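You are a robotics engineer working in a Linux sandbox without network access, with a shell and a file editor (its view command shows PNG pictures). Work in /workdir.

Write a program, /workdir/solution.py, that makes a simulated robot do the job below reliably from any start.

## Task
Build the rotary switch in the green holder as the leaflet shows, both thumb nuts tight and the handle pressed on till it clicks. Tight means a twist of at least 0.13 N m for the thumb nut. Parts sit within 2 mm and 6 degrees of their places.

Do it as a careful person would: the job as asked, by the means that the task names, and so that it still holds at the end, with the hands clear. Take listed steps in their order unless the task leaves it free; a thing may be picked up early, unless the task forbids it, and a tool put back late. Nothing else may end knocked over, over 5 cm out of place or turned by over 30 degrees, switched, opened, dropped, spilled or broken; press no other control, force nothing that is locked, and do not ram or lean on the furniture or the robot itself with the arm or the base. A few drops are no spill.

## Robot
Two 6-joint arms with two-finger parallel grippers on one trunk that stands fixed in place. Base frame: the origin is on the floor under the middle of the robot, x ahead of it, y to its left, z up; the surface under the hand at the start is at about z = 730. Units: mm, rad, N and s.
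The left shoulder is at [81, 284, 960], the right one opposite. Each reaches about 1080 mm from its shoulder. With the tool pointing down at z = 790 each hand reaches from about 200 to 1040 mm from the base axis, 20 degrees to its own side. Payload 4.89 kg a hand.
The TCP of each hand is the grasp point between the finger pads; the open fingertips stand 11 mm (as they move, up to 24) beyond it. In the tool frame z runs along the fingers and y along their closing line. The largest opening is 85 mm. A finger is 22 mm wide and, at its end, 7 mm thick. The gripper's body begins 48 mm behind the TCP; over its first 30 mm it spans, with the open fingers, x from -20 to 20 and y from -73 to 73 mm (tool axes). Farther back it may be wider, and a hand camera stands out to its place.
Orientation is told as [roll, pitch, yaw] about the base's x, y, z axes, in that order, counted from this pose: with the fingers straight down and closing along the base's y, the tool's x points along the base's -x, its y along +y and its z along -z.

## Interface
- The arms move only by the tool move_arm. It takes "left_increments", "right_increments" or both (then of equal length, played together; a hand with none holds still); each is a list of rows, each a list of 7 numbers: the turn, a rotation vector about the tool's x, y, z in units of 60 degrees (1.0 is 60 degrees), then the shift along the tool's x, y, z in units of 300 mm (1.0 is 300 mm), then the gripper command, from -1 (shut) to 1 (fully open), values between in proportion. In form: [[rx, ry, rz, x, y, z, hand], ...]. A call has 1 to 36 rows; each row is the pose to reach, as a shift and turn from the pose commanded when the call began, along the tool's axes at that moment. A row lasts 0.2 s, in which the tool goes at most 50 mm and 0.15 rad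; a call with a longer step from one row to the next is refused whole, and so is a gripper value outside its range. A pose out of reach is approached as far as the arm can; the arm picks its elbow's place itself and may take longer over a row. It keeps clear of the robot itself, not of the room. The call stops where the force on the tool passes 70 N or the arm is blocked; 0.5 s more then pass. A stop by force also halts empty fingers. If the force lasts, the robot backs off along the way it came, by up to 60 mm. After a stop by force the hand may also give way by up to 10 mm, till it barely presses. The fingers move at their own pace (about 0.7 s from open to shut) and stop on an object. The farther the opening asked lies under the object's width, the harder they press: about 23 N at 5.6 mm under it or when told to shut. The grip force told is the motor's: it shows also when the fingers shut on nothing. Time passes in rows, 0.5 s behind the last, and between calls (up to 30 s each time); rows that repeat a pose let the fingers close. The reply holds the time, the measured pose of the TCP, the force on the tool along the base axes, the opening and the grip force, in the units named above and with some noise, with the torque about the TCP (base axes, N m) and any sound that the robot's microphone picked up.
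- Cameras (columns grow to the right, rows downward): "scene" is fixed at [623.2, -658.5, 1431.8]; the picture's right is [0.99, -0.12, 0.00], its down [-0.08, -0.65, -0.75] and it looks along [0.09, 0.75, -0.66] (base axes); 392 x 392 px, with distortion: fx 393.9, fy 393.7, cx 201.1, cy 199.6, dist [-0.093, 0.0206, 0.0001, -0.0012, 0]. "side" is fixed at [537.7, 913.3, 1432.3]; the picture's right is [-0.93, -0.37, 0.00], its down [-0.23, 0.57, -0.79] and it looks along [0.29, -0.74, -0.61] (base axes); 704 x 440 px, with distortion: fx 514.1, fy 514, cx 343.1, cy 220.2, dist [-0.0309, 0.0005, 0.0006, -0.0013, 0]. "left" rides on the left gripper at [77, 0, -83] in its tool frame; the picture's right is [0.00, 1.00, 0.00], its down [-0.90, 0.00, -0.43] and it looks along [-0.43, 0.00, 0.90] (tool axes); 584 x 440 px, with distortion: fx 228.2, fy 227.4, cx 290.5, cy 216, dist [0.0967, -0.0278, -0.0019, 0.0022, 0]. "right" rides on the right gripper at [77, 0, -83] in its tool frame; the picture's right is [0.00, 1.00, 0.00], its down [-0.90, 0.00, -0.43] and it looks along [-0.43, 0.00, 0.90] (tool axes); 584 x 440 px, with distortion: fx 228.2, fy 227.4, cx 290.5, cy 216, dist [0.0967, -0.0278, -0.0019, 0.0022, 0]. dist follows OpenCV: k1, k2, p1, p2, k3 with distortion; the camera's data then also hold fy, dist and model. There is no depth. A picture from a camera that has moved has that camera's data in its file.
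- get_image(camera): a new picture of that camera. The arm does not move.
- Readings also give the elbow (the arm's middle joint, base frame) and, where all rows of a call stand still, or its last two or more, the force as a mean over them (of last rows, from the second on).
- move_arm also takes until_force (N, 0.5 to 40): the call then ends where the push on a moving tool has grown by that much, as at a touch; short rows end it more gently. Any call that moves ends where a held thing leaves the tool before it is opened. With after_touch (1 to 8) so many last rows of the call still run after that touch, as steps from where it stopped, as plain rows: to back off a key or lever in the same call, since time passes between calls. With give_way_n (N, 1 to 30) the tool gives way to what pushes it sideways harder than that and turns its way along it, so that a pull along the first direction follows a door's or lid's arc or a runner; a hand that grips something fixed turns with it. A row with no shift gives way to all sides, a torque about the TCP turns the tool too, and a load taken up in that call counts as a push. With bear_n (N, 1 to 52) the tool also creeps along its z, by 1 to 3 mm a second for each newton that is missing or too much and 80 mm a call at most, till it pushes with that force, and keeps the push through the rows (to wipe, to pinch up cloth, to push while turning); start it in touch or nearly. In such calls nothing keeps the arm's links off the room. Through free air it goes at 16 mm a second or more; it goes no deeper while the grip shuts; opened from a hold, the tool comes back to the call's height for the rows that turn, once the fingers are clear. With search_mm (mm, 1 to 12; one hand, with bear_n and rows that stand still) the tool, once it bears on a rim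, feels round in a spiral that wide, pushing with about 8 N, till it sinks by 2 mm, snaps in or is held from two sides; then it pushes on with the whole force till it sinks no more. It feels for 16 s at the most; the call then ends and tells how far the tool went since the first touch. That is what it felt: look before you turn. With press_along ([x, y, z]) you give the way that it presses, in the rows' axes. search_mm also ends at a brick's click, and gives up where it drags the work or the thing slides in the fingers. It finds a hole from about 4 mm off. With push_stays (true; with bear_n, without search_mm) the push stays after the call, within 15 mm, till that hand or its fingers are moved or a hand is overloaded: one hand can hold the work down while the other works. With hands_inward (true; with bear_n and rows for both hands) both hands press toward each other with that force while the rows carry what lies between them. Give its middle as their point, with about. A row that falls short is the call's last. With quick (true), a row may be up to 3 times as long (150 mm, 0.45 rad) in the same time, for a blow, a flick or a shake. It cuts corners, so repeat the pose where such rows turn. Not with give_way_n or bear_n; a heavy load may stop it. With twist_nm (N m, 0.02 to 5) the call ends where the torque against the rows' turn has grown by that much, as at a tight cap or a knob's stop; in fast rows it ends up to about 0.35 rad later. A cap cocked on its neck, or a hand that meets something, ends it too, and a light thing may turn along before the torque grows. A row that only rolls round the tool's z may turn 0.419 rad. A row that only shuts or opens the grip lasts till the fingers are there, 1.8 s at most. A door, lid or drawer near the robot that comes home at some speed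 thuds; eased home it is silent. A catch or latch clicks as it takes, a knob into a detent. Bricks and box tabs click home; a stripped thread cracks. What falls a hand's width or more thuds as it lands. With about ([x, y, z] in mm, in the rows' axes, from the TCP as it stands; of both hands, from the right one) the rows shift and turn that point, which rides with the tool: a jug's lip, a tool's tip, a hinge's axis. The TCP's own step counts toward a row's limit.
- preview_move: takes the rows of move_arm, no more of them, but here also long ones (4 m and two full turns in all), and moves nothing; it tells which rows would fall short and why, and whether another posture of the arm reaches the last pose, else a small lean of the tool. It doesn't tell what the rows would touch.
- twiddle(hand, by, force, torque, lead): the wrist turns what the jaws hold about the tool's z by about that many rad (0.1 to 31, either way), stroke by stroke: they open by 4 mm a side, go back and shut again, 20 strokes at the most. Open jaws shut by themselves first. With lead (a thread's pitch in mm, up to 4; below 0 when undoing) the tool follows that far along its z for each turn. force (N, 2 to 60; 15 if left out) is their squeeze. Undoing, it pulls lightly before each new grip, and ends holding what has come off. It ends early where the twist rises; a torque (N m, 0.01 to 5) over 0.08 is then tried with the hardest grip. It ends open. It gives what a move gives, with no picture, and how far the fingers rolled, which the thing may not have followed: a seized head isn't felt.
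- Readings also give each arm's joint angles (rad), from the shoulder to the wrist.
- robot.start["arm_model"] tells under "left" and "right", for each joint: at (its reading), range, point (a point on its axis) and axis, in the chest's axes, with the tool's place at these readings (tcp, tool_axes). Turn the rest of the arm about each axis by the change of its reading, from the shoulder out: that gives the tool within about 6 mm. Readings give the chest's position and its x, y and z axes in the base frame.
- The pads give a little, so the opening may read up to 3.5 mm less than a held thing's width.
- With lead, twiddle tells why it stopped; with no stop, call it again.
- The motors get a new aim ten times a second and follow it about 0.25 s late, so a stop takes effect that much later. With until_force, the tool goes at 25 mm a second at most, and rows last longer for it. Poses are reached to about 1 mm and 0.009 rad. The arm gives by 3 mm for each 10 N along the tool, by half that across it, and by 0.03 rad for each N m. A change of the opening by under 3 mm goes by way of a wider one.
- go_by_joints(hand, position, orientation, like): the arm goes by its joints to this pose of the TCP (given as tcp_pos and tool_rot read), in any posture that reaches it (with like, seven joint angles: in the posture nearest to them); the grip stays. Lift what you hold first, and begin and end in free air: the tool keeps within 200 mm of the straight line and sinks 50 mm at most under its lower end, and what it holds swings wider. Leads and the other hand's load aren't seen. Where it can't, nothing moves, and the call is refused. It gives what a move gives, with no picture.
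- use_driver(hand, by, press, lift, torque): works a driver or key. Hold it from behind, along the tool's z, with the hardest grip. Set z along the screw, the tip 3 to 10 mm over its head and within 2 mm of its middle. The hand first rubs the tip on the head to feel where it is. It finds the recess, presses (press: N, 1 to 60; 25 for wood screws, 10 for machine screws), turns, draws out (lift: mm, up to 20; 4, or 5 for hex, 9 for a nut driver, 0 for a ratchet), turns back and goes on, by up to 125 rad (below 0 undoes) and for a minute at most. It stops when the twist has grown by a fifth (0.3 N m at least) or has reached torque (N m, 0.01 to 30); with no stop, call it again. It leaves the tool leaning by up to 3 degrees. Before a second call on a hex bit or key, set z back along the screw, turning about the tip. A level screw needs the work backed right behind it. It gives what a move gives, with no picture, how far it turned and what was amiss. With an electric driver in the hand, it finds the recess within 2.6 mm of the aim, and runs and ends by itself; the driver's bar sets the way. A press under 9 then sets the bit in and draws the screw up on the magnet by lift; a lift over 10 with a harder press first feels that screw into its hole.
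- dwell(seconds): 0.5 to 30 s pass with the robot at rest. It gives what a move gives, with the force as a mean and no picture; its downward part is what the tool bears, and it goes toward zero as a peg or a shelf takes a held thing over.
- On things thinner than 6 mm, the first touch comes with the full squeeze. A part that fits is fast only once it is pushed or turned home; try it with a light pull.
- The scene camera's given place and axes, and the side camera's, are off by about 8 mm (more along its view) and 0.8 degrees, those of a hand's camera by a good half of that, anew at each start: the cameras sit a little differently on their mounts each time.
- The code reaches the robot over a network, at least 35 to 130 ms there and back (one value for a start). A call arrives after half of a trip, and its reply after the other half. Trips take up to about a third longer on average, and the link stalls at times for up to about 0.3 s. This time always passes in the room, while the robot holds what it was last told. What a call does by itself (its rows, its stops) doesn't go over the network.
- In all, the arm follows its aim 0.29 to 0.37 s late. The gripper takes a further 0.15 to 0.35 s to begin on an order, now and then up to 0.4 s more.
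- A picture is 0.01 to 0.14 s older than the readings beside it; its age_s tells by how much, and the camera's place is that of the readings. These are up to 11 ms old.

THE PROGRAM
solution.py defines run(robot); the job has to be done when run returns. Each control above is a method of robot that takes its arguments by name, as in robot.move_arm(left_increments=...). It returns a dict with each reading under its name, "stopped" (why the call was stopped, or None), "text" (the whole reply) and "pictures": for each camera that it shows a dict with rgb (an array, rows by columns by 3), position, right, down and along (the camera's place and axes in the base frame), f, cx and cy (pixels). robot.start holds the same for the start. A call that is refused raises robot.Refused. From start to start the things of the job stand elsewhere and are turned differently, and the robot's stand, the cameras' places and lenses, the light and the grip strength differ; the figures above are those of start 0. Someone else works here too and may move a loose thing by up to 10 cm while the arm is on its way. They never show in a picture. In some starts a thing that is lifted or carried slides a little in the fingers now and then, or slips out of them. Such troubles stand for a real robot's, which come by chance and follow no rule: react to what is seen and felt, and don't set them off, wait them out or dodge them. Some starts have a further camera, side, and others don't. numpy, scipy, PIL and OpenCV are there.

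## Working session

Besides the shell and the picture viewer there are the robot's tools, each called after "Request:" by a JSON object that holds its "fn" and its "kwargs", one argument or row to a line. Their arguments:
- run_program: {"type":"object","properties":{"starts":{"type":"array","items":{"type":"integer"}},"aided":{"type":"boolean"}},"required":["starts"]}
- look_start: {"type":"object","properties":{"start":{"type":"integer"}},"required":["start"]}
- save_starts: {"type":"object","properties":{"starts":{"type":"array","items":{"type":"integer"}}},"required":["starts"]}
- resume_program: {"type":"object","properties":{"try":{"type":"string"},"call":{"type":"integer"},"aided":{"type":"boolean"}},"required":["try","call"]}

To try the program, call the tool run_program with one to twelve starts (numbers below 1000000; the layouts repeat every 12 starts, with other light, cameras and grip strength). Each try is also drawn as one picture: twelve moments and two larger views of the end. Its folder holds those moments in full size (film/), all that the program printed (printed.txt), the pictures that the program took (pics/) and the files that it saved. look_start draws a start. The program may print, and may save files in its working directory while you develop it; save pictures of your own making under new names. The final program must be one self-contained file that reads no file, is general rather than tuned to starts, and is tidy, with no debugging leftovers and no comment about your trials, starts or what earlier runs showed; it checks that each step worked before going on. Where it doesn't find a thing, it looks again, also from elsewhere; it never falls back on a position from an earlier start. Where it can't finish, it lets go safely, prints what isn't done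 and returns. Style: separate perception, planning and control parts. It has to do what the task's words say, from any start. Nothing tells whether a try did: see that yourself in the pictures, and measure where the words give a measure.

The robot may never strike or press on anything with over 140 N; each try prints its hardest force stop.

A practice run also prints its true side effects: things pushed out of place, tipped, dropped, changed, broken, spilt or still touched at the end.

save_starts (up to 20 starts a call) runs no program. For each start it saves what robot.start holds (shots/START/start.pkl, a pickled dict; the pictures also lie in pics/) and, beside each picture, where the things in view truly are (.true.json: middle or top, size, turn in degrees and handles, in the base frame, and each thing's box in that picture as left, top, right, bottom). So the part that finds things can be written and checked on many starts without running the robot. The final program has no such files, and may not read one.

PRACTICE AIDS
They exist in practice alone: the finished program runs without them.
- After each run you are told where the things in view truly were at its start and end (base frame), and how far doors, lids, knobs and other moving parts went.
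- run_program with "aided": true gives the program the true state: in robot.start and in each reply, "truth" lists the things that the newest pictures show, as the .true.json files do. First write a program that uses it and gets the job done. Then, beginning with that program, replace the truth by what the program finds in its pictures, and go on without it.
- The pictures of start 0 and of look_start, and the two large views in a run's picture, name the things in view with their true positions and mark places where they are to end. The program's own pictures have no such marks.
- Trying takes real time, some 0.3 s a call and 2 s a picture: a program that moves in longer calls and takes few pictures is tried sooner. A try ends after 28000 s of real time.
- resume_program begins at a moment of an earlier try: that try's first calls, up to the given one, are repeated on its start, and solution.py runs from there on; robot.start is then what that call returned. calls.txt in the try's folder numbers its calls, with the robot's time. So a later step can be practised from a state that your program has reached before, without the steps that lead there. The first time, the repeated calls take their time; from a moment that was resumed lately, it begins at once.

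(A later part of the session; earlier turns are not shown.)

```bash
cd /workdir; cat src/h_job.py
```

```text
# ======================================================================================
# The job
# ======================================================================================

class Scout:
    """Takes the hands to where they can see, and keeps the bench's record up to date."""

    OVERVIEWS = ((600, 60), (700, 200), (520, -40))                 # x and y toward the hand's own side
    CALIBRATION_VIEWS = ((-2.6, (0, -0.35), 200), (-1.57, (0.5, -0.4), 230), (-0.6, (-0.5, -0.15), 230),
                         (0.4, (0, -0.05), 205), (1.57, (-0.5, -0.45), 230), (2.6, (0.45, -0.15), 230))
    TILES = tuple((x, y, 0) for y in (-340, -115, 110, 335) for x in (-220, -30, 160))      # from the holder
    TILE_SIZE = 380
    SURE = 0.56             # a close sighting that scores more than this ends a search

    def __init__(self, team):
        self.team = team
        self.surveys = 0

    @property
    def bench(self):
        return self.team.bench

    def get_bearings(self, shapes):
        """Finds the holder and the leaflet, learns how the hand cameras sit, and finds the parts."""
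        self.team.use('right')
        holders, looks = [], []
        for side in ('left', 'right'):
            self.team.use(side)
            overview = self._overview()
            holders.append(self._calibrate())
            self.bench.holder.pose = mean_pose(holders)
            self.bench.leaflet = find_leaflet([overview], self.bench.holder.pose)
            looks += self._tile_views(np.zeros(3), 0.0)
        self.bench.take_stock(looks, self.TILE_SIZE, shapes)
        while len(self.bench.loose) < len(shapes) and self.surveys < 2:
            looks += self._survey()
            self.bench.take_stock(looks, self.TILE_SIZE, shapes)
        if not self.bench.stand:
            raise Trouble('the stand with the spindle is not in sight')

    def _overview(self):
        arm = self.team.arm
        for x, y in self.OVERVIEWS:
            self.team.travel(Pose((x, y if arm.side == 'left' else -y, 1080), tool_axes(0.0, (0.45, 0.0))))
            view = arm.look()
            if self.bench:
                return view
            holder = find_fixture([(view, np.array([750, arm.aim.p[1], TABLE]))], HOLDER, 620)
            if holder:
                self.team.bench = Bench(holder, find_leaflet([view], holder.pose))
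                return view
        raise Trouble('the green holder is not in sight')

    def _calibrate(self):
        """Learns the working hand's camera mount from the holder. Returns the holder's pose."""
        arm, holder = self.team.arm, self.bench.holder.pose
        heading = arm.kinematics.heading(Pose(holder.p, FINGERS_DOWN))
        for offset in (0.0, 0.3):
            views, tools = [], []
            for yaw, slant, distance in self.CALIBRATION_VIEWS:
                view = self.team.view(holder.p + UP * HOLDER.height, distance, heading + yaw + offset, slant)
                if view:
                    views.append(view)
                    tools.append(arm.pose)
            if len(views) >= 4:
                arm.mount.correction = Pose()
                arm.mount.match_readings(views, tools)
                pose, scores = calibrate(views, HOLDER, holder)
                if np.median(scores) > 0.45:
                    return pose
        raise Trouble(f'the {arm.side} camera does not show the holder well enough')

    def _tile_views(self, offset, yaw):
        middles = [self.bench.holder.pose.p + tile + offset for tile in self.TILES]
        looks = [(self.team.view(middle, 240, yaw), middle) for middle in middles
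                 if (middle[1] > 0) == (self.team.arm.side == 'left')]
        return [look for look in looks if look[0]]

    def _survey(self):
        """Looks over the whole table, from other places each time."""
        self.surveys += 1
        looks = []
        for side in sorted(PARKING, key=lambda name: name != self.team.arm.side):
            self.team.use(side)
            looks += self._tile_views(about_z(2.0 * self.surveys) @ (50, 0, 0), 1.2 * (-1) ** self.surveys)
        return looks

    def _look_round(self, place):
        """Looks down on the table from four points round a place."""
        middle = np.array([*place[:2], TABLE])
        heading = self.team.turn_to(middle)
        views = [self.team.view(middle + offset, 250, heading + yaw)
                 for offset, yaw in (((-65, 0, 0), -0.9), ((0, -75, 0), -0.3), ((55, 0, 0), 0.3), ((0, 75, 0), 0.9))]
        return [(view, middle) for view in views if view]

    def look_at(self, part):
        """An upright part as the hand sees it from where it hovers; None if it is no longer there."""
        view, bench = self.team.arm.look(), self.bench
        if part.shape is SPINDLE:
            stand = refine([view], STAND, part.pose @ SPINDLE_IN_STAND.inverse(), cover=[part])
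            return Thing(SPINDLE, stand.pose @ SPINDLE_IN_STAND) if stand.score > 0.3 else part
        return identify(view, part, [other.shape for other in bench.loose], bench.settled)

    def examine(self, thing, step):
        """Looks at a supposed part from close by and from all sides. Returns it as it really lies, or None."""
        bench, known, heading = self.bench, self.bench.things, self.team.turn_to(thing.middle)
        bench.loose.append(thing)
        try:
            views = [self.team.view(thing.middle, 150 + thing.shape.size.max(), heading + yaw, (0.0, 0.2),
                                    CARRYING_HEIGHT + 7) for yaw in (-2.3, -0.8, 0.8, 2.3)]
        finally:
            bench.loose.remove(thing)
        views = list(filter(None, views))
        if not views:
            return None
        seen = [fit_again(views, thing, known), *(part for part in self._in_berths(views, thing.shape, step, known)
                                                  if norm(part.middle - thing.middle) < 25)]
        return best_of(Thing(part.shape, part.pose, bench.credit(part)) for part in seen if part)

    def _in_berths(self, views, shape, step, known):
        """How the part would lie if it had dropped toward its seat or, for the spindle, back into its stand."""
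        parts = []
        if shape is step.shape:
            seat = self.bench.holder.pose @ step.end
            parts.append(find_in_place(views, shape, seat, TABLE + step.entry - seat.p[2], known))
        if shape is SPINDLE:
            berth = self.bench.stand.pose @ SPINDLE_IN_STAND
            part = find_in_place(views, shape, berth, 0, known)
            parts.append(Thing(shape, berth, part.score) if part.in_line_with(berth) else part)
        return parts

    def search(self, shape, place, step):
        """Looks for a part round a place, then round the holder, then everywhere. Lists it if it is found."""
        bench, best, tried = self.bench, None, []
        for look, enough in ((lambda: self._look_round(place), self.SURE),
                             (lambda: self._look_round(bench.holder.pose.p), 0.45), (self._survey, 0.36)):
            looks = look()
            sightings = [*find_fallen(looks, shape, 340, bench.things),
                         *self._in_berths([view for view, _ in looks], shape, step, bench.things)]
            sightings = [thing for thing in sightings if thing.score > 0.25 and bench.may_be_ours(thing)
                         and all(norm(thing.middle - other.middle) > 6 for other in tried)]
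            sightings.sort(key=lambda thing: min(norm(thing.middle - place), 200) / 2000 - bench.credit(thing))
            for thing in sightings[:3]:
                tried.append(thing)
                best = best_of([best, self.examine(thing, step)])
                if best and best.score > self.SURE:
                    break
            if best and best.score > enough:
                return bench.loose.append(best)
        print(f'No {shape.name} in sight.')

    def follow(self, thing, step):
        """Finds out where and how a part has come to rest that was let go in this pose."""
        seen = self.examine(Thing(thing.shape, thing.pose.raised(TABLE - thing.footing[2])), step)
        if seen and seen.score > self.SURE - 0.06:
            self.bench.loose.append(seen)
        else:
            self.search(thing.shape, thing.middle, step)


class Builder:
    """Does the leaflet's steps, one after the other."""

    ROUNDS_PER_STEP = 20
    SEATED = 1.8            # a part that stops this little over its seat is in it
    FAIRLY_SEATED = 3.2     # up to here it may have slid in the fingers: any rim would hold it higher
    LIGHT_GRIP = 13.5       # on a nut this opening slips long before the thread can come to harm
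    STROKE_GAP = 24.0
    NUT_TWIST = 0.2

    def __init__(self, robot):
        self.team = Team(robot)
        self.scout = Scout(self.team)
        self.to_do = leaflet_steps()
        self.planner = None
        self.unlisted = None        # the shape of the part at hand, while the bench has no place for it

    @property
    def arm(self):
        return self.team.arm

    @property
    def bench(self):
        return self.team.bench

    @property
    def step(self):
        return self.to_do[0]

    def build(self):
        self.scout.get_bearings([step.shape for step in self.to_do])
        self.planner = TransferPlanner({side: arm.kinematics for side, arm in self.team.arms.items()}, self.bench)
        while self.to_do:
            self._do_step()
            self.to_do.pop(0)

    def _do_step(self):
        troubled = False
        for _ in range(self.ROUNDS_PER_STEP):
            try:
                if troubled:
                    self._recover()
                troubled = False
                if self._advance():
                    return
            except Trouble as trouble:
                print(f'{self.step.name}: {trouble}')
                troubled = True
        raise Trouble(f'the {self.step.name} could not be fitted')

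    def _advance(self):
        """Moves one part, or looks for one. Returns whether the step is done."""
        transfer = self.planner.plan(self.to_do, self.arm.side)
        if not transfer:
            self._look_again()
            return False
        if not self._take(transfer.part, transfer.pick):
            return False
        if not transfer.final:
            self.arm.shift(UP * lift_height(transfer.part.shape))
            self._put_down(transfer.target, transfer.part.is_upright)
            return False
        self._fit(transfer.target if transfer.part.in_line_with(transfer.target) else self._bring(transfer.target))
        return True

    def _look_again(self):
        """Renews what is known of the step's part, when none can be taken."""
        place = self.bench.holder.pose.p
        for part in [part for part in self.bench.loose if part.shape is self.step.shape][:1]:
            self.bench.remove(part)
            place = part.middle
        self.scout.search(self.step.shape, place, self.step)

    def _take(self, part, pick):
        """Grasps the part. Returns False, with the record put right, if it is not where it was."""
        arm, shape, hold, source = self.team.use(pick.side), part.shape, pick.hold, pick.source
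        arm.opening = pick.opening
        self.team.travel(hover_pose(shape, source, hold))
        seen = self.scout.look_at(Thing(shape, source)) if part.is_upright else Thing(shape, source)
        self.bench.remove(part)
        if not seen:
            self.scout.search(shape, part.middle, self.step)
            return False
        if seen.shape is not shape or not close_to(seen.pose, source, 3.0, 0.12):
            self.bench.loose.insert(0, seen)
            return False
        self.unlisted, tool = shape, seen.pose @ hold.tool
        self.bench.misses.append(part)
        arm.settle(hover_pose(shape, seen.pose, hold), 1.0)
        if arm.feel(tool.p - arm.pose.p, 6):
            if norm(arm.pose.p - tool.p) > 3:
                raise Trouble(f'the fingers met something beside the {shape.name}')
            arm.settle(tool.at_height(max(tool.p[2], arm.pose.p[2] + 0.5)), 0.5)
        else:
            arm.settle(tool, 0.5)
        arm.grasp(shape, hold.tool.inverse().shifted(arm.pose.local(tool.p) * (1, 0, 1)), hold.width)
        self.bench.misses.pop()
        return True

    def _put_down(self, place, sure):
        """Sets the held part on the table. Unless its hold is sure, it is looked at afterwards."""
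        arm = self.arm
        part, hold, margin = Thing(arm.load.shape, place), arm.hold, 16 if sure else 26
        tool = place @ hold.tool
        self.team.travel(tool.raised(margin))
        if not arm.feel(UP * -(margin + 12), 4):
            raise Trouble(f'the {part.shape.name} does not reach the table')
        sure = sure and abs(arm.pose.p[2] - tool.p[2]) < 4
        arm.let_go(hold.width + 14)
        arm.shift(-arm.aim.R[:, 2] * (reach_in(part.shape, hold) + 16))
        if sure:
            self.bench.loose.insert(0, part)
        else:
            self.scout.follow(part, self.step)
        self.unlisted = None

    def _bring(self, seat):
        """Carries the held part to just over its way in. Returns the seat as it is seen from there."""
        arm, step = self.arm, self.step
        arm.shift(UP * lift_height(step.shape))
        self.team.travel(seat.at_height(TABLE + step.waiting_height) @ arm.hold.tool)
        if step.shape is BRIDGE:
            seat = bridge_seat(arm.look(), seat, self.bench.settled, arm.load)
        self._line_up(seat)
        return seat

    def _line_up(self, seat):
        arm = self.arm
        over_entry = seat.at_height(TABLE + self.step.entry + 2) @ arm.hold.tool
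        arm.settle(over_entry.at_height(arm.pose.p[2]), 1.2)
        if arm.feel(UP * (over_entry.p[2] - arm.pose.p[2]), 6):
            if arm.pose.p[2] > over_entry.p[2] + 4:
                raise Trouble(f'the {self.step.name} met something over its place')
            over_entry = over_entry.at_height(arm.pose.p[2] + 1.5)
        arm.settle(over_entry, point=arm.load.pose.p)

    def _fit(self, seat):
        arm, step = self.arm, self.step
        if not self._sink(seat, 3):
            self._draw_out(step.entry + 5)
            self._line_up(seat)
            if not self._sink(seat, 4.5):
                raise Trouble(f'the {step.name} does not go into its seat')
        if step.shape is NUT:
            self._screw_down(seat)
        elif step.shape is HANDLE:
            self._press_home(seat)
        arm.let_go(arm.load_width + RELEASE)
        self._rise_over_switch()
        self._check_fitted(Thing(step.shape, seat.at_height(TABLE + step.end.p[2])))

    def _height_over(self, seat):
        return (self.arm.pose @ self.arm.load.pose).p[2] - seat.p[2]

    def _sink(self, seat, width):
        """Lowers the held part, feeling for the way wherever it stands on a rim. Returns whether it is down."""
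        arm, shape = self.arm, self.step.shape
        for _ in range(3):
            arm.feel(UP * -(max(self._height_over(seat), 0) + 3), 6)
            height = self._height_over(seat)
            if height < self.SEATED or shape is HANDLE and (arm.clicked or height < 5.5):
                return True
            arm.search_downward(width, 8)
            if self._height_over(seat) > height - 1.5:
                break
        return self._height_over(seat) < (8 if shape is SPINDLE else self.FAIRLY_SEATED)

    def _draw_out(self, height):
        """Lifts the held part until its underside is this high over the table."""
        rise = TABLE + height - (self.arm.pose @ self.arm.load.pose).p[2]
        if rise > 0:
            self.arm.draw_up(rise)

    def _rise_over_switch(self):
        self.arm.shift(UP * max(TABLE + SPINDLE_TOP + 22 - lowest_point(self.arm.aim, self.arm.opening), 10))

    def _screw_down(self, seat):
        """Turns the held nut down in strokes, lightly at first, until it resists with more than is asked."""
        arm = self.arm
        run = THREAD_START + min(self._height_over(seat), 0) - PLATE_TOP
        start, width = arm.aim.raised(-0.5), arm.load_width
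        arm.load = None
        if distance_between(start, seat) > 1.5:
            start = Pose((*seat.p[:2], start.p[2]), start.R)
            arm.set_gap(self.STROKE_GAP)
            arm.settle(start)
            arm.set_gap(0)
        end, stops = start @ Pose(R=about_z(NUT_SWEEP)), 0
        light_strokes = int(run / NUT_PITCH * 2 * np.pi / NUT_SWEEP)
        for stroke in range(light_strokes + 16):
            if 0 < stroke < light_strokes:
                arm.roll_to(end, self.LIGHT_GRIP)
            else:
                arm.set_gap(0)
                stops = stops + 1 if arm.roll_to(end, 0, 0.08 if stops else 0.2, twist_nm=self.NUT_TWIST) else 0
            if arm.gap < width - 2.5:
                raise Trouble('the nut is no longer between the fingers')
            if stops == 2:
                return
            arm.roll_to(start, self.STROKE_GAP)
        raise Trouble('the nut does not come tight')

    def _press_home(self, seat):
        """Presses the handle on until it has clicked or, if it was on already, stays at its depth."""
        arm = self.arm
        home = seat @ arm.hold.tool
        arm.load = None
        for force in (8, 16, 24):
            arm.feel(UP * (min(home.p[2] - arm.pose.p[2], 0) - force / 2), force)
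            if arm.clicked:
                return
        if arm.pose.p[2] > home.p[2] + self.SEATED:
            raise Trouble('the handle does not click')

    def _check_fitted(self, part):
        self.arm.set_gap(FULL_GAP)
        if not seated_pose([self.arm.look()], part, self.bench.settled).is_seen_in(part.pose):
            seen = self.scout.examine(part, self.step)
            if not (seen and seen.is_seen_in(part.pose)):
                raise Trouble(f'the {self.step.name} is not in its seat')
        self.bench.fitted.append(part)
        self.unlisted = None

    def _recover(self):
        """Gets the working hand free and empty, and the record right again."""
        arm = self.arm
        place, at_switch = arm.pose.p, distance_between(arm.pose, self.bench.holder.pose) < 55
        if arm.load:
            self._draw_out(self.step.waiting_height if at_switch else 14)
            spot = self.planner.resting_place(arm.side, arm.load.shape, arm.hold, arm.pose)
            if not spot:
                raise Trouble(f'there is no room for the {arm.load.shape.name}')
            return self._put_down(spot, False)
        arm.let_go(max(arm.gap + RELEASE, arm.opening))
        if at_switch:
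            self._rise_over_switch()
        else:
            arm.shift(-arm.aim.R[:, 2] * 30)
        if self.unlisted:
            self.scout.search(self.unlisted, place, self.step)
            self.unlisted = None

    def _let_go_here(self):
        """The last resort: sets what the hand holds on whatever is under it."""
        if self.arm.load:
            self.arm.feel(UP * (TABLE - self.arm.pose.p[2]), 4)
            self.arm.let_go(self.arm.load_width + RELEASE)
            self._rise_over_switch()

    def finish(self):
        """Leaves both hands empty and clear of the work."""
        self.unlisted = None
        for action in [self._recover, self._let_go_here] * bool(self.planner and self.to_do) + [self.team.park]:
            try:
                action()
            except Trouble as trouble:
                print(f'While finishing: {trouble}')


def run(robot):
    builder = Builder(robot)
    try:
        builder.build()
    except Trouble as trouble:
        print(f'Giving up: {trouble}. Not done: {", ".join(step.name for step in builder.to_do)}.')
    builder.finish()
```

```bash
cd /workdir/dev; cat x_log.py x_slip.py hl.sh lg.sh show.py ed.py build.py; ls ../runs | tail -12; ls ../runs/020_start1001
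```

```text
import pickle,os,sys,time,traceback
np.set_printoptions(suppress=True,precision=2,linewidth=250)
LOG=open('log.txt','w'); STATE={'n':0,'t':0.0,'step':'setup','calls':0}
START=int(os.getcwd().split('start')[-1])
def log(*a): LOG.write(f"[{STATE['calls']} {STATE['t']:.0f}] "+' '.join(str(x) for x in a)+'\n'); LOG.flush()
def fp(p): return f'{p.p.round(1)} yaw {np.degrees(p.yaw):.0f} tilt {np.degrees(p.tilt):.0f}'
def ft(t): return t and f'{t.shape.name} {t.middle.round(1)} yaw {np.degrees(t.pose.yaw):.0f} tilt {np.degrees(t.pose.tilt):.0f} sc {t.score:.2f}'
def dpose(a,b):
    d=a.inverse()@b; return f'{d.p} {np.degrees(turn_vector(d.R))}'
def wrapm(cls,name,before=None,after=None):
    f=getattr(cls,name)
    def g(self,*a,**k):
        if before: before(self,*a,**k)
        r=f(self,*a,**k)
        if after: after(self,r,*a,**k)
        return r
    setattr(cls,name,g)
def brief(a):
    t=a.readings['text']; extra=[l for l in t.split('\n') if not l.startswith(('left_','right_','time','chest','left joints','right joints'))]
    e=' '.join(extra).replace('the force on the tool changed by as much as was asked; the commanded pose now lies on the row\'s line, as far along as the tool got','force')
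    return f"p {a.pose.p} F {a.force} T {a._reading('torque')} gap {a.gap} {a._reading('finger_force')} {e[:400]}"
_send0=Arm._send
def _send(self,poses,**o):
    try: return _send0(self,poses,**o)
    finally:
        STATE['t']=self.readings['time']; STATE['calls']+=1
        who=[f.name for f in traceback.extract_stack()[-8:-1] if f.name not in ('g','move','go','_send')]
        log('    ',self.side[0],'/'.join(who[-2:]),len(poses),{k:v for k,v in o.items() if k!='press_along'} or '',brief(self))
Arm._send=_send
def flat(t):
    if isinstance(t,dict): return [t] if 'name' in t else [x for v in t.values() for x in flat(v)]
    return [x for v in t for x in flat(v)] if isinstance(t,(list,tuple)) else []
def _look(self):
    rep=self.robot.get_image(camera=self.side); pic=rep['pictures'][self.side]; STATE['truth']=flat(rep.get('truth')); STATE['n']+=1; STATE['calls']+=1
    who=[f.name for f in traceback.extract_stack()[-5:-1] if f.name not in ('g','view','<listcomp>')][-1].strip('_')
    name=f"{STATE['n']:03d}_{STATE['step'].replace(' ','')}_{who}"; m=self.mount
    d={k:v for k,v in pic.items() if k!='rgb'}; d['png']=cv2.imencode('.png',pic['rgb'])[1]
    b=STATE.get('team') and STATE['team'].bench
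    th=lambda L:[(t.shape.name,t.pose.p,t.pose.R,t.score) for t in L]
    os.makedirs('v',exist_ok=True)
    pickle.dump(dict(d,tcp=self.pose.p,R=self.pose.R,gap=self.gap,side=self.side,mount=[m.told.p,m.told.R,m.offset,m.correction.p,m.correction.R],
        truth=STATE['truth'],load=self.load and th([self.load]),settled=b and th(b.settled),loose=b and th(b.loose),leaflet=b and b.leaflet.pose.p),open(f'v/{name}.pkl','wb'))
    log('     LOOK',name); v=View(pic,self.mount,self.gap); STATE['view']=v
    return v
Arm.look=_look
wrapm(Team,'__init__',after=lambda s,r,*a:STATE.update(team=s))
def _b(s): STATE['step']=s.step.name; log('STEP',s.step.name,'cpu',round(time.process_time()))
wrapm(Builder,'_advance',_b)
def _t(s,part,pick):
    tool=pick.source@pick.hold.tool
    log(' TAKE',ft(part),pick.side,f'w {pick.hold.width:.1f} open {pick.opening:.0f} lean',yaw_and_lean(tool.R)[1],f'cost {pick.cost:.1f} cpu',round(time.process_time()))
wrapm(Builder,'_take',_t)
wrapm(Builder,'_put_down',lambda s,place,sure:log(' PUT',fp(place),sure))
wrapm(Builder,'_recover',lambda s:log(' RECOVER'))
wrapm(Builder,'_height_over',after=lambda s,r,seat:log('     over',(s.arm.pose@s.arm.load.pose).p-seat.p))
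wrapm(Scout,'look_at',after=lambda s,r,part:log('  SEEN',r and (r.shape.name,dpose(part.pose,r.pose),round(r.score,2))))
wrapm(Scout,'examine',after=lambda s,r,t,step:log('  EXAMINE',ft(t),'->',ft(r),'cpu',round(time.process_time())))
wrapm(Scout,'search',lambda s,shape,place,step:log(' SEARCH',shape.name,place))
wrapm(Scout,'_calibrate',after=lambda s,r:log(' CAL',fp(r),s.team.arm.mount.correction.p,np.degrees(turn_vector(s.team.arm.mount.correction.R))))
_ti=Trouble.__init__
def _tr(s,m): _ti(s,m); log(' TROUBLE',m)
Trouble.__init__=_tr
def _n(s,r,*a):
    log(' STOCK leaflet',s.leaflet.pose.p-s.holder.pose.p,round(s.leaflet.score,2),'stand',s.stand and fp(s.stand.pose),len(s.loose))
    for t in s.loose: log('      ',ft(t))
wrapm(Bench,'take_stock',after=_n)
_ff=find_fallen
def find_fallen(*a):
    r=_ff(*a); log('  FALLEN',len(r),[ft(t) for t in r[:3]],'cpu',round(time.process_time())); return r
_sp=seated_pose
def seated_pose(views,thing,settled):
    r=_sp(views,thing,settled); log('  PLACED',thing.shape.name,dpose(thing.pose,r.pose),round(r.score,2)); return r
RNG=np.random.default_rng(START)
WHAT={1:[REAR_PLATE,RED_CAM,'bridge 2',FRONT_PLATE,HANDLE],2:[SPINDLE,'bridge 1','deck 2','thumb nut 1',MARKING_PLATE],3:['deck 1','bridge 3',BLUE_CAM,'bridge 6','thumb nut 2']}.get(START//1000,[])
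_send1=Arm._send
def _send(self,poses,**o):
    b=STATE.get('builder'); who=[f.name for f in traceback.extract_stack()]
    key=b and b.to_do and next((w for w in WHAT if w is b.step.shape or w==b.step.name),None)
    if key and self.load and self.load.shape is b.step.shape and ('_bring' in who and 'travel' in who or '_sink' in who):
        last=norm((poses[-1]@self.load.pose).p[:2]-b.bench.seat(b.step).p[:2])<5
        if '_sink' in who or RNG.random()<(.85 if last else .5):
            WHAT.remove(key)
            if '_sink' not in who:
                far=np.array([norm((p@self.load.pose).p[:2]-b.bench.seat(b.step).p[:2]) for p in poses]); w=np.where(far<3,.25,np.where(far<90,2.,.5))
                k=RNG.choice(len(poses),p=w/w.sum()); _send1(self,poses[:k+1])
            log(' SLIP',ft(Thing(self.load.shape,self.pose@self.load.pose)),'from seat',(self.pose@self.load.pose).p-b.bench.seat(b.step).p)
            load,self.load,self.opening=self.load,None,min(self.load_width+7,85); _send1(self,[self.aim]); _send1(self,[self.aim]*2)
            raise Trouble(f'dev slip of {load.shape.name}')
    return _send1(self,poses,**o)
Arm._send=_send
wrapm(Builder,'__init__',after=lambda s,r,*a:STATE.update(builder=s))
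#!/bin/bash
# hl.sh run pattern nlines [occurrence] : high-level lines only
awk -v p="$2" -v k="${4:-1}" '$0~p{c++} c>=k' /workdir/runs/$1*/log.txt | grep -v -E "^\S+ \S+     |STEP" | sed -E "s/ +/ /g; s/\[ /[/g; s/ cpu [0-9]+//; s/'//g; s/^\[[0-9]+ /[/; s/\.[0-9] / /g; s/\.[0-9]?\]/]/g; s/\. / /g" | cut -c1-${W:-190} | head -$3
#!/bin/bash
# lg.sh run pattern nlines [occurrence]
awk -v p="$2" -v k="${4:-1}" '$0~p{c++} c>=k' /workdir/runs/$1*/log.txt | grep -v -E "/settle|^\S+ \S+      [a-z ]+ \[.* yaw" | sed -E 's/ T \[[^]]*\]//; s/; the commanded pose is now the measured one//; s/ +/ /g; s/\[ /[/g' | cut -c1-${W:-200} | head -$3
from off import *
ALL={s.name:s for s in (*SHAPES.values(),HOLDER,STAND)}
def things(L): return [Thing(ALL.get(n) or next(s for s in EVERY if s.name==n),Pose(p,R),sc) for n,p,R,sc in L or []]
EVERY=[v for v in globals().values() if isinstance(v,Shape)]
def pvf(f):
    p=pickle.load(open(f,'rb')); m=CameraMount(); a=p['mount']; p['rgb']=cv2.imdecode(p['png'],1)
    m.told=Pose(a[0],a[1]); m.offset=a[2]; m.correction=Pose(a[3],a[4]); v=View(p,m,p['gap']); v.raw=p; v.name=os.path.basename(f)[:-4]
    v.settled=things(p['settled']); v.loose=things(p['loose']); v.load=(things(p['load']) or [None])[0]; v.run=f.split('/')[-3]
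    return v
def pvs(run,name): return [pvf(f) for f in sorted(glob.glob(f'/workdir/runs/{run}*/v/{name}*.pkl'))]
def pv(run,name): return pvs(run,name)[0]
def crop(v,z=2,box=(170,140,410,380),gain=1.3):
    im=v.rgb[box[1]:box[3],box[0]:box[2],::-1][::-1,::-1]
    return label(np.ascontiguousarray(np.clip(cv2.resize(im,None,fx=z,fy=z,interpolation=cv2.INTER_CUBIC)*gain,0,255).astype(np.uint8)),v.run[-2:]+' '+v.name)
def around(v,p,r=40,px=300,gain=1.3):
    c=v.project(np.array([p]))[0]; s=px/(2*r); A=np.array([[-s,0,px/2+s*c[0]],[0,-s,px/2+s*c[1]]])
    return label(np.clip(cv2.warpAffine(v.rgb[:,:,::-1].copy(),A,(px,px),flags=cv2.INTER_CUBIC)*gain,0,255).astype(np.uint8),v.run[-2:]+' '+v.name)
if __name__=='__main__':
    save([crop(v,1.6) for a in sys.argv[1:] for v in pvs(*a.split('/'))],4)
def sub(f,a,b):
    f='/workdir/src/'+f; s=open(f).read(); assert s.count(a)==1,(f,s.count(a),a); open(f,'w').write(s.replace(a,b))
def between(f,a,b,new):
    """replaces from the start of a up to (not including) b"""
    f='/workdir/src/'+f; s=open(f).read(); assert s.count(a)==1,(f,s.count(a),a); i=s.index(a); j=s.index(b,i+1) if b else len(s)
    open(f,'w').write(s[:i]+new+s[j:])
import sys,glob
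s=''.join(open(f).read() for f in sorted(glob.glob('/workdir/src/*.py')))
for f in sys.argv[1:]: s+='\n\n'+open(f'/workdir/dev/{f}.py').read()
open('/workdir/solution.py','w').write(s.rstrip('\n')+'\n'); compile(s,'solution.py','exec'); print(len(s.splitlines()),'lines')
018_start40
018_start42
019_start41
019_start43
019_start44
019_start45
020_start1001
020_start1004
020_start2002
020_start2005
020_start3003
020_start3006
calls.txt
film
film.png
log.txt
pics
printed.txt
solution.py
v
```

```bash
cd /workdir/dev; for s in 1001 1004 2002 2005 3003 3006; do echo == $s; cat ../runs/020_start$s/printed.txt | uniq -c | head -20; done; ./hl.sh 020_start1004 SLIP 70
```

```text
== 1001
      1 rear plate: dev slip of rear plate
      1 red cam: dev slip of red cam
      1 bridge 2: dev slip of bridge
      1 front plate: dev slip of front plate
      1 thumb nut 1: the fingers met something beside the thumb nut
      1 handle: dev slip of handle
== 1004
      1 rear plate: dev slip of rear plate
      1 red cam: dev slip of red cam
      1 bridge 2: dev slip of bridge
      1 deck 2: the left hand did not get through (it fell short)
      1 Giving up: the deck 2 could not be fitted. Not done: deck 2, yellow cam, bridge 3, bridge 4, deck 3, blue cam, bridge 5, bridge 6, front plate, thumb nut 1, thumb nut 2, marking plate, handle.
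== 2002
      1 spindle: dev slip of spindle
      1 bridge 1: the bridge left the fingers
      1 bridge 1: dev slip of bridge
      1 deck 2: dev slip of deck
      1 Giving up: the deck 2 could not be fitted. Not done: deck 2, yellow cam, bridge 3, bridge 4, deck 3, blue cam, bridge 5, bridge 6, front plate, thumb nut 1, thumb nut 2, marking plate, handle.
== 2005
      1 spindle: dev slip of spindle
      8 No spindle in sight.
      1 spindle: the right hand did not get through (stopped in row 12 (right hand): the arm was blocked; the commanded pose is now the measured one)
     11 No spindle in sight.
      1 Giving up: the spindle could not be fitted. Not done: spindle, deck 1, red cam, bridge 1, bridge 2, deck 2, yellow cam, bridge 3, bridge 4, deck 3, blue cam, bridge 5, bridge 6, front plate, thumb nut 1, thumb nut 2, marking plate, handle.
== 3003
      1 deck 1: dev slip of deck
      1 bridge 3: dev slip of bridge
     20 blue cam: the right hand has no clear way
      1 Giving up: the blue cam could not be fitted. Not done: blue cam, bridge 5, bridge 6, front plate, thumb nut 1, thumb nut 2, marking plate, handle.
      1 While finishing: the right hand has no clear way
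      1 While finishing: the right hand did not get through (it fell short)
      1 While finishing: the right hand has no clear way
== 3006
      1 deck 1: dev slip of deck
      2 deck 1: the deck left the fingers
      1 Giving up: the deck 1 could not be fitted. Not done: deck 1, red cam, bridge 1, bridge 2, deck 2, yellow cam, bridge 3, bridge 4, deck 3, blue cam, bridge 5, bridge 6, front plate, thumb nut 1, thumb nut 2, marking plate, handle.
[226] SLIP rear plate [717 94 801] yaw 54 tilt 0 sc 1.00 from seat [-122.81 89.35 20 ]
[228] TROUBLE dev slip of rear plate
[228] RECOVER
[232] SEARCH rear plate [717 94 790]
[248] FALLEN 3 [rear plate [713 95 770] yaw 58 tilt 0 sc 0.59, rear plate [721 19 776] yaw 70 tilt 10 sc 0.17, rear plate [705 -24 776] yaw -109 tilt 10 sc 0.16]
[282] EXAMINE rear plate [713 95 770] yaw 58 tilt 0 sc 0.59 -> rear plate [713 95 770] yaw -122 tilt 0 sc 0.63
[282] TAKE rear plate [713 95 770] yaw -122 tilt 0 sc 0.63 right w 56 open 78 lean [-0 -0] cost 0.1
[292] SEEN (rear plate, [-0.06 0.03 -0 ] [0 0 0.06], 0.63)
[325] PLACED rear plate [-0.03 0.61 -0.75] [0.24 0.21 -0.22] 0.53
[325] TAKE spindle [954 -130 777] yaw 90 tilt 0 sc 1.00 right w 10 open 32 lean [0 0 ] cost 4.1
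[332] SEEN (spindle, [-0.12 -0.37 0 ] [0 -0 -0.07], 1.0)
[353] PLACED spindle [0.66 0.85 -0.35] [-0.18 -0.47 0.24] 0.43
[353] TAKE deck [945 230 737] yaw 150 tilt 0 sc 0.74 left w 56 open 78 lean [0.09 -0.05] cost 2.3
[373] SEEN (deck, [0.23 0.05 -0 ] [-0 -0 -0.05], 0.76)
[407] PLACED deck [0.98 -1.04 0.37] [-0.13 -0.01 -0 ] 0.76
[407] TAKE red cam [739 -90 735] yaw 88 tilt 0 sc 0.72 left w 17 open 39 lean [-0 0] cost 0.2
[412] SEEN (red cam, [-0 0.39 0 ] [-0 0 -0.73], 0.73)
[424] SLIP red cam [788 -43 794] yaw -92 tilt 0 sc 1.00 from seat [-51.52 -47.79 20 ]
[427] TROUBLE dev slip of red cam
[427] RECOVER
[430] SEARCH red cam [788 -42 818]
[446] FALLEN 1 [red cam [675 -77 735] yaw 107 tilt 0 sc 0.67]
[475] EXAMINE red cam [675 -77 735] yaw 107 tilt 0 sc 0.67 -> red cam [676 -77 735] yaw 107 tilt 0 sc 0.70
[475] TAKE red cam [676 -77 735] yaw 107 tilt 0 sc 0.70 left w 17 open 39 lean [-0 -0] cost 0.2
[487] SEEN (red cam, [0 0.12 0 ] [-0 -0 0.11], 0.73)
[514] PLACED red cam [-0.22 -0.17 0.68] [0.23 -0.94 -1.12] 0.48
[514] TAKE bridge [928 -286 735] yaw 28 tilt 0 sc 0.67 right w 16 open 38 lean [-0.05 0.09] cost 2.4
[534] SEEN (bridge, [-0.59 0.23 0 ] [-0 0 1.47], 0.67)
[572] PLACED bridge [0.25 0.31 0.37] [0.51 -0.08 -0.13] 0.59
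[572] TAKE bridge [850 -159 735] yaw 39 tilt 0 sc 0.65 right w 16 open 38 lean [0 0] cost 0.2
[583] SEEN (bridge, [-0.56 0.33 -0 ] [-0 -0 0.59], 0.68)
[594] SLIP bridge [825 -14 843] yaw -96 tilt 0 sc 1.00 from seat [4.22 -19.29 69 ]
[597] TROUBLE dev slip of bridge
[597] RECOVER
[600] SEARCH bridge [819 -14 868]
[616] FALLEN 33 [bridge [820 4 771] yaw -90 tilt 90 sc 0.61, bridge [824 -15 778] yaw 94 tilt 0 sc 0.59, bridge [819 4 769] yaw 89 tilt 180 sc 0.56]
[671] EXAMINE bridge [820 4 771] yaw -90 tilt 90 sc 0.61 -> bridge [820 4 769] yaw 90 tilt 81 sc 0.53
[707] EXAMINE bridge [824 -15 778] yaw 94 tilt 0 sc 0.59 -> bridge [824 -15 778] yaw -85 tilt 0 sc 0.45
[742] EXAMINE bridge [819 4 769] yaw 89 tilt 180 sc 0.56 -> bridge [820 4 769] yaw 89 tilt 90 sc 0.56
[773] FALLEN 44 [bridge [824 -14 778] yaw 96 tilt 0 sc 0.62, bridge [820 4 771] yaw 90 tilt 90 sc 0.57, bridge [644 312 746] yaw 111 tilt 90 sc 0.53]
[829] EXAMINE bridge [721 -8 737] yaw 71 tilt 90 sc 0.52 -> bridge [717 -9 734] yaw -19 tilt 90 sc 0.21
[865] EXAMINE bridge [644 312 746] yaw 111 tilt 90 sc 0.53 -> bridge [636 320 740] yaw -72 tilt 94 sc 0.51
[902] EXAMINE bridge [609 293 749 ] yaw 111 tilt 180 sc 0.52 -> bridge [601 306 741] yaw -70 tilt 90 sc 0.64
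[902] TAKE bridge [976 -235 735] yaw -39 tilt 0 sc 0.64 right w 16 open 38 lean [0.13 0.16] cost 3.9
[929] SEEN (bridge, [-0.14 0.73 0 ] [-0 0 0.07], 0.62)
[977] PLACED bridge [-0.99 -1.71 0.73] [1.58 -0.43 0.24] 0.34
[977] TAKE deck [795 330 737] yaw 141 tilt 0 sc 0.72 left w 56 open 78 lean [-0 -0] cost 0.8
[998] SEEN (deck, [-0.06 0 0 ] [-0 -0 0.03], 0.75)
[1039] TROUBLE the left hand did not get through (it fell short)
[1039] RECOVER
[1041] PUT [709 124 730 ] yaw 90 tilt 0 False
[1082] EXAMINE deck [709 124 737] yaw 90 tilt 0 sc 1.00 -> deck [710 123 737] yaw 90 tilt 180 sc 0.67
[1082] TAKE deck [710 123 737] yaw 90 tilt 180 sc 0.67 left w 75 open 85 lean [0 -0.01] cost 20.3
[1107] PUT [710 132 758] yaw 180 tilt 88 False
[1145] EXAMINE deck [709 124 758] yaw 180 tilt 88 sc 1.00 -> deck [709 124 758 ] yaw 180 tilt 90 sc 0.59
[1145] TAKE deck [709 124 758 ] yaw 180 tilt 90 sc 0.59 left w 75 open 85 lean [-0 -0] cost 2.4
[1168] PUT [710 124 730] yaw 90 tilt 2 False
[1203] EXAMINE deck [709 124 738] yaw 90 tilt 2 sc 1.00 -> deck [709 124 737] yaw 90 tilt 180 sc 0.68
[1203] TAKE deck [709 124 737] yaw 90 tilt 180 sc 0.68 left w 75 open 85 lean [0 0 ] cost 20.3
[1227] PUT [710 132 758] yaw 180 tilt 88 False
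[1265] EXAMINE deck [709 124 758] yaw 180 tilt 88 sc 1.00 -> deck [711 123 758 ] yaw -180 tilt 90 sc 0.60
[1265] TAKE deck [711 123 758 ] yaw -180 tilt 90 sc 0.60 left w 75 open 85 lean [0 -0] cost 2.4
[1288] PUT [710 124 730] yaw 90 tilt 2 False
[1323] EXAMINE deck [709 124 738] yaw 90 tilt 2 sc 1.00 -> deck [708 124 737] yaw 91 tilt 180 sc 0.68
[1323] TAKE deck [708 124 737] yaw 91 tilt 180 sc 0.68 left w 75 open 85 lean [0 0.01] cost 20.3
[1349] PUT [710 132 758] yaw 180 tilt 88 False
[1387] EXAMINE deck [709 124 758] yaw 180 tilt 88 sc 1.00 -> deck [709 123 758 ] yaw 180 tilt 90 sc 0.58
[1387] TAKE deck [709 123 758 ] yaw 180 tilt 90 sc 0.58 left w 75 open 85 lean [-0 -0] cost 2.4
[1411] PUT [710 124 730] yaw 90 tilt 2 False
[1446] EXAMINE deck [709 124 738] yaw 90 tilt 2 sc 1.00 -> deck [709 125 737] yaw 90 tilt 180 sc 0.68
```

```bash
cd /workdir/dev; W=230 ./lg.sh 020_start1004 "TAKE bridge .976" 75
```

```text
(no output)
```

View /workdir/runs/020_start1004/film.png

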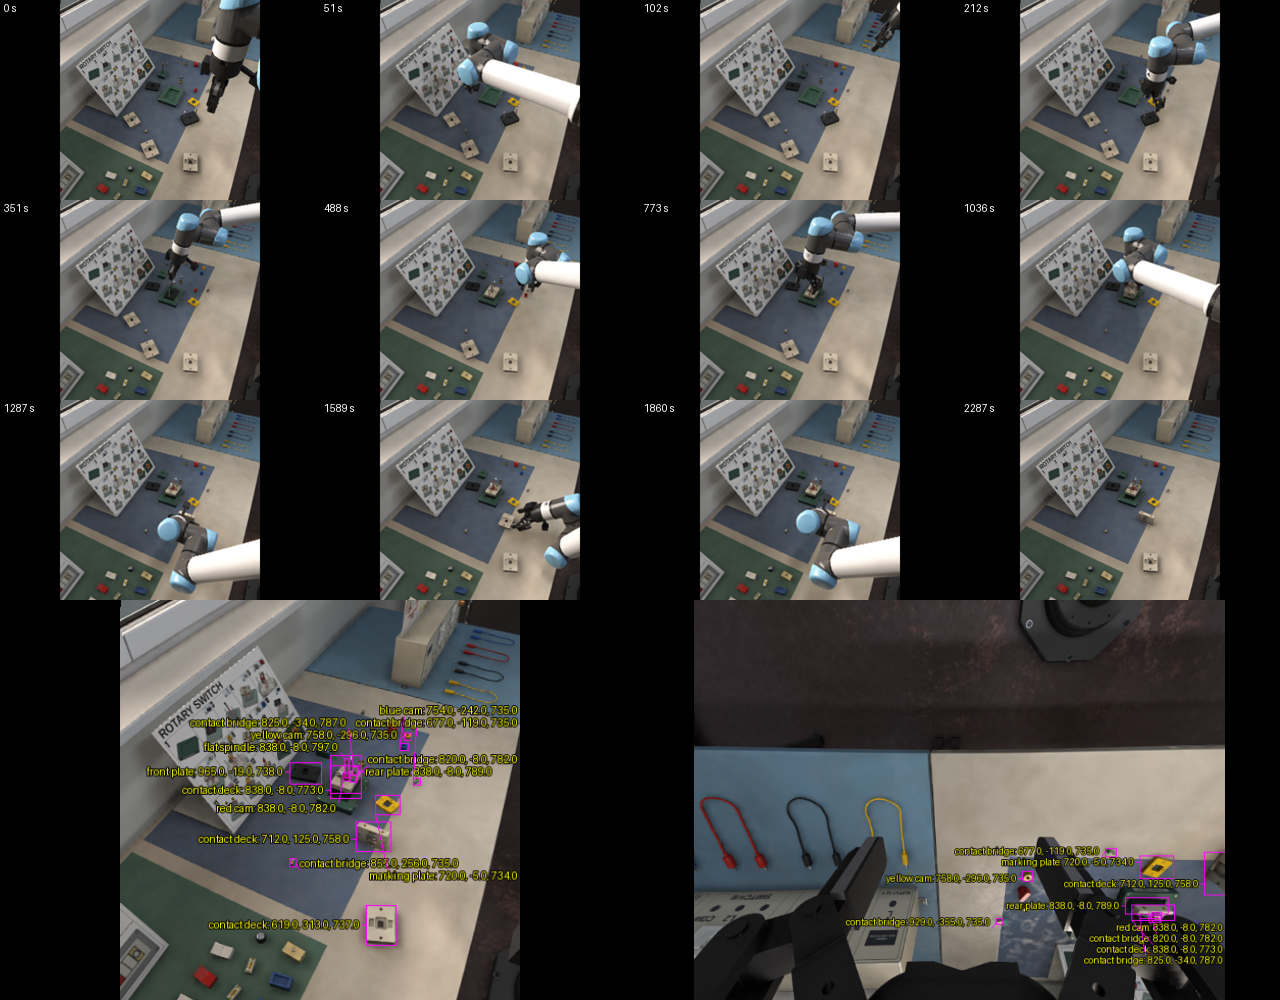

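```bash
cd /workdir/dev; W=250 ./lg.sh 020_start1004 "TAKE bridge .*976" 70
```

```text
[308 902] TAKE bridge [976.7 -235.7 735.3] yaw -39 tilt 0 sc 0.64 right w 16.0 open 38 lean [0.13 0.16] cost 3.9 cpu 321
[309 919] l park/travel 29 p [421.1 469.3 1050.7] F [-0.2 -0.1 0.2] gap 85.5 0.0 
[310 926] r _take/travel 30 p [912.1 -269.4 869.3] F [0. 0. -0.4] gap 38.3 0.1 
[311 929] r _take/travel 11 p [967.1 -248.2 788.5] F [0.1 0.3 0. ] gap 37.6 0.2 
[312 929] LOOK 089_bridge2_look_at
[312 929] SEEN ('bridge', '[-0.14 0.73 0. ] [-0. 0. 0.07]', 0.62)
[315 934] r _take/feel 3 {'until_force': 6} p [970.4 -241.5 762.2] F [0.4 -0.2 -0.1] gap 37.7 0.0 
[317 936] r grasp/set_gap 1 p [971.5 -241.9 761.7] F [0.1 0. 1.1] gap 16.1 38.1 
[318 938] r _bring/shift 3 p [972.7 -242.1 775.3] F [-0.2 -0.4 -0.2] gap 16.1 37.7 
[319 944] r _bring/travel 25 p [813.5 4.5 872.7] F [-0.3 -0.1 -0.5] gap 16.1 37.3 
[320 944] LOOK 090_bridge2_bring
[323 950] r _line_up/feel 4 {'until_force': 6} p [812.2 5.6 807.3] F [-0.5 0.1 -0.7] gap 16.1 38.1 
[329 956] over [-0.63 -0.19 6.07]
[330 957] r _sink/feel 3 {'until_force': 6} p [810.7 5.1 805.1] F [-0.2 0.2 0.2] gap 16.1 38.1 stopped in row 2 (right hand): force
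[330 957] over [-0.33 0.11 4.97]
[331 970] r _sink/search_downward 3 {'bear_n': 8, 'search_mm': 3} p [814.1 6.9 800.4] F [-0.2 1. 1.4] gap 16.1 37.3 the right tool went since the first touch: [2.8, 1.4, -3.0] stopped in row 3 (right hand): it sank and bears again, or is held from tw
[331 970] over [3.2 1.47 0.31]
[331 970] over [3.2 1.47 0.31]
[332 971] r _sink/feel 3 {'until_force': 6} p [814. 7. 800.3] F [-0.3 -0.6 5.2] gap 16.1 37.6 
[332 971] over [3.22 1.54 0.25]
[333 973] r let_go/set_gap 1 p [813.9 7. 800.4] F [0.7 0.7 0.3] gap 22.3 0.1 
[334 975] r _rise_over_switch/shift 9 p [814.6 7.3 881.4] F [0.7 1.2 -0.2] gap 22.3 0.1 
[335 977] r _check_fitted/set_gap 1 p [814.6 7.3 881.3] F [-0.5 1. -0.2] gap 85.1 0.1 
[336 977] LOOK 091_bridge2_check_fitted
[336 977] PLACED bridge [-0.99 -1.71 0.73] [1.58 -0.43 0.24] 0.34
[336 977] STEP deck 2 cpu 322
[336 977] TAKE deck [795.4 330.5 737.5] yaw 141 tilt 0 sc 0.72 left w 56.0 open 78 lean [-0. -0.] cost 0.8 cpu 325
[337 987] r park/travel 30 p [459.1 -421.1 1037.2] F [0. 0.6 -0.4] gap 85.1 0.1 
[338 990] r park/travel 9 p [418.8 -470.1 1048.9] F [-0.2 0.2 0.4] gap 85.1 0.1 
[339 998] l _take/travel 32 p [794. 329. 790.1] F [-0.3 0.1 0.5] gap 78.4 0.1 
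[340 998] LOOK 092_deck2_look_at
[340 998] SEEN ('deck', '[-0.06 0.2 0. ] [-0. -0. 0.03]', 0.75)
[342 1002] l _take/feel 3 {'until_force': 6} p [796.9 330.5 757.5] F [0.4 -0.1 0.2] gap 78.4 0.0 
[344 1005] l grasp/set_gap 1 p [795.4 330.9 757.9] F [0.5 0. -0.1] gap 55.7 37.6 
[345 1007] l _bring/shift 3 p [795.5 330.9 771.2] F [0. 0. -1.] gap 55.7 37.5 
[346 1013] l _bring/travel 26 p [841.6 5. 867.5] F [1.3 -0.3 -0.1] gap 55.7 38.0 
[348 1015] l _line_up/feel 3 {'until_force': 6} p [839.8 4.7 862.8] F [1.1 0.1 -1.2] gap 55.7 37.7 
[348 1015] over [-0.26 0.03 61.9 ]
[349 1018] l _sink/feel 4 {'until_force': 6} p [841.1 3.7 811.4] F [1.3 0.2 0.8] gap 55.7 37.8 stopped in row 2 (left hand): force
[349 1018] over [1.04 -1.03 10.5 ]
[350 1036] l _sink/search_downward 3 {'bear_n': 8, 'search_mm': 3} p [839.5 2.8 811.3] F [2. 9.1 7.9] gap 55.7 38.4 the left tool went since the first touch: [-1.5, -0.8, 0.1]
[350 1036] over [-0.59 -2.23 10.4 ]
[350 1036] over [-0.59 -2.23 10.4 ]
[351 1039] l _draw_out/draw_up 12 {'give_way_n': 2} p [836.1 -13. 857.5] F [0.4 0.6 2.2] gap 55.7 37.7 
[351 1039] TROUBLE the left hand did not get through (it fell short)
[351 1039] RECOVER
[352 1041] l _draw_out/draw_up 5 {'give_way_n': 2} p [835.9 -13.5 866.1] F [0.4 -0.5 -0.9] gap 55.7 37.9 
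[352 1041] PUT [709.9 124.6 730. ] yaw 90 tilt 0 False
[353 1047] l _put_down/travel 25 p [733.5 98.2 788.7] F [-0.4 -0.7 -0.7] gap 55.7 37.6 
[354 1050] l _put_down/travel 11 p [710.5 125. 784.5] F [0.4 0.6 0.1] gap 55.7 37.2 
[355 1052] l _put_down/feel 3 {'until_force': 4} p [710.7 124.1 757.7] F [0.2 -0.6 0.6] gap 55.7 37.4 stopped in row 1 (left hand): force
[356 1054] l let_go/set_gap 1 p [710.6 124.1 757.8] F [0.1 -0.6 -0.9] gap 70.9 0.1 
[357 1055] l _put_down/shift 4 p [710.2 124.3 781.7] F [-0.3 0.7 -0.6] gap 70.9 0.0 
[358 1061] l view/travel 25 p [739.4 145.4 857. ] F [0. 1.4 0.2] gap 85.2 0.2 
[359 1066] l view/travel 19 p [758. 158.1 835.9] F [-0.2 -0.2 0.4] gap 85.2 0.0 
[360 1066] LOOK 093_deck2_examine
[361 1071] l view/travel 22 p [680.1 176.5 835.2] F [0.1 0.4 -0.5] gap 85.2 0.0 
[362 1071] LOOK 094_deck2_examine
[363 1076] l view/travel 22 p [660.2 93.7 837.1] F [-0.7 -0.9 0. ] gap 85.2 0.1 
[364 1076] LOOK 095_deck2_examine
[365 1082] l view/travel 22 p [737.2 74.9 836.9] F [0.2 1.1 -0.1] gap 85.2 0.0 
[366 1082] LOOK 096_deck2_examine
[366 1082] EXAMINE deck [709.9 124.6 737.4] yaw 90 tilt 0 sc 1.00 -> deck [710.2 123.9 737.5] yaw 90 tilt 180 sc 0.67 cpu 331
[366 1082] STEP deck 2 cpu 331
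[366 1082] TAKE deck [710.2 123.9 737.5] yaw 90 tilt 180 sc 0.67 left w 75.8 open 85 lean [0.8 -0.01] cost 20.3 cpu 335
[367 1097] l _take/travel 28 p [664.9 125.9 783.6] F [-0.8 0.1 -1.5] gap 85.2 0.1 
[369 1102] l _take/feel 4 {'until_force': 6} p [699.2 123.9 749.7] F [0.4 -0.2 -0.6] gap 85.2 0.1 
[372 1106] l grasp/set_gap 1 p [700. 123.8 749. ] F [0.2 -1.1 -0.6] gap 75.9 37.7 
[373 1107] l _advance/shift 3 p [700.1 123. 762.9] F [0. -0.6 -0.5] gap 75.9 37.9 
[373 1107] PUT [710. 132. 758.] yaw 180 tilt 88 False
```

```bash
cd /workdir/runs; ls | tr '\n' ' '; echo; for f in 01[0-9]_*/log.txt 020_*/log.txt; do grep -H -E "left the tool|left the fingers|slipped" $f | sed -E 's/ T \[[^]]*\]//; s/ +/ /g; s/\/log.txt//' | cut -c1-210; done | head -70
```

```text
002_start1 003_start1 004_start2 005_start2 006_start2 007_start2 008_start0 008_start1 008_start10 008_start11 008_start2 008_start3 008_start4 008_start5 008_start6 008_start7 008_start8 008_start9 009_start2 010_start2 011_start2 012_start2 013_start2 014_start2 015_start14 015_start17 016_start14 016_start17 017_start24 017_start26 017_start27 017_start28 017_start31 017_start34 018_start110 018_start113 018_start114 018_start115 018_start119 018_start38 018_start40 018_start42 019_start41 019_start43 019_start44 019_start45 020_start1001 020_start1004 020_start2002 020_start2005 020_start3003 020_start3006 
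016_start17:[84 247] r _take/shift 4 p [ 854.4 -130.3 849.8] F [-0.1 0.4 -0.3] gap 0.2 22.9 stopped in row 4 (right hand): the held thing left the tool; the commanded pose is now the measured one
016_start17:[84 247] RECOVER Trouble('the spindle left the fingers')
017_start26:[268 579] r _take/shift 3 p [ 872.1 -226.5 774.4] F [ 0.6 -0.5 0.3] gap 0.1 21.9 stopped in row 3 (right hand): the held thing left the tool; the commanded pose is now the measured one
017_start26:[268 579] RECOVER Trouble('the bridge left the fingers')
017_start26:[397 851] RECOVER Trouble('the bridge left the fingers')
017_start27:[472 1023] r _put_down/travel 18 p [718.8 56.4 775.6] F [ 0.3 -0.2 -0.7] gap 0.0 28.3 stopped in row 17 (right hand): the held thing left the tool; the commanded pose is now the measured one
017_start27:[472 1023] RECOVER Trouble('the thumb nut left the fingers')
017_start34:[361 874] l _fit/travel 29 p [859.8 75. 794.5] F [0.5 1.2 0. ] gap 0.0 20.9 stopped in row 10 (left hand): the held thing left the tool; the commanded pose is now the measured one
017_start34:[361 874] RECOVER Trouble('the deck left the fingers')
017_start34:[526 1221] r _fit/travel 30 p [ 823.3 -138.9 789.2] F [0. 0.1 1. ] gap 0.0 21.0 stopped in row 20 (right hand): the held thing left the tool; the commanded pose is now the measured one
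017_start34:[526 1221] RECOVER Trouble('the thumb nut left the fingers')
018_start38:[137 356] RECOVER Trouble('the red cam left the fingers')
019_start41:[66 218] r _take/shift 3 p [636. -32.4 775.9] F [-0.8 -0.2 0.5] gap 0.0 33.9 stopped in row 3 (right hand): the held thing left the tool; the commanded pose is now the measured one
019_start41:[66 218] RECOVER Trouble('the rear plate left the fingers')
019_start41:[86 263] r _fit/travel 29 p [682.7 -14.9 790.7] F [1.2 0.9 2.9] gap 4.4 39.3 stopped in row 14 (right hand): the held thing left the tool; the commanded pose is now the measured one
019_start41:[86 263] RECOVER Trouble('the rear plate left the fingers')
019_start43:[521 1172] l _fit/travel 24 p [841.7 89.1 843.8] F [ 0.3 -0.2 -0.1] gap 0.0 19.8 stopped in row 21 (left hand): the held thing left the tool; the commanded pose is now the measured one
019_start43:[521 1172] RECOVER Trouble('the marking plate left the fingers')
020_start2002:[210 556] TROUBLE the bridge left the fingers
020_start2002:[211 559] r _bring/travel 24 p [ 863.3 -189.2 789.9] F [ 0.8 -0.2 -0.4] gap 0.1 27.9 stopped in row 16 (right hand): the held thing left the tool; the commanded pose is now the measured one
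020_start3006:[140 372] TROUBLE the deck left the fingers
020_start3006:[141 378] l _put_down/travel 26 p [587.4 268.2 813.8] F [ 0.2 -0.5 -0.1] gap 5.3 2.1 stopped in row 26 (left hand): the held thing left the tool; the commanded pose is now the measured one
020_start3006:[295 824] TROUBLE the deck left the fingers
020_start3006:[296 827] l _put_down/travel 25 p [576.6 326. 824.9] F [-0.5 0.3 -0.6] gap 0.0 33.5 stopped in row 14 (left hand): the held thing left the tool; the commanded pose is now the measured one
```

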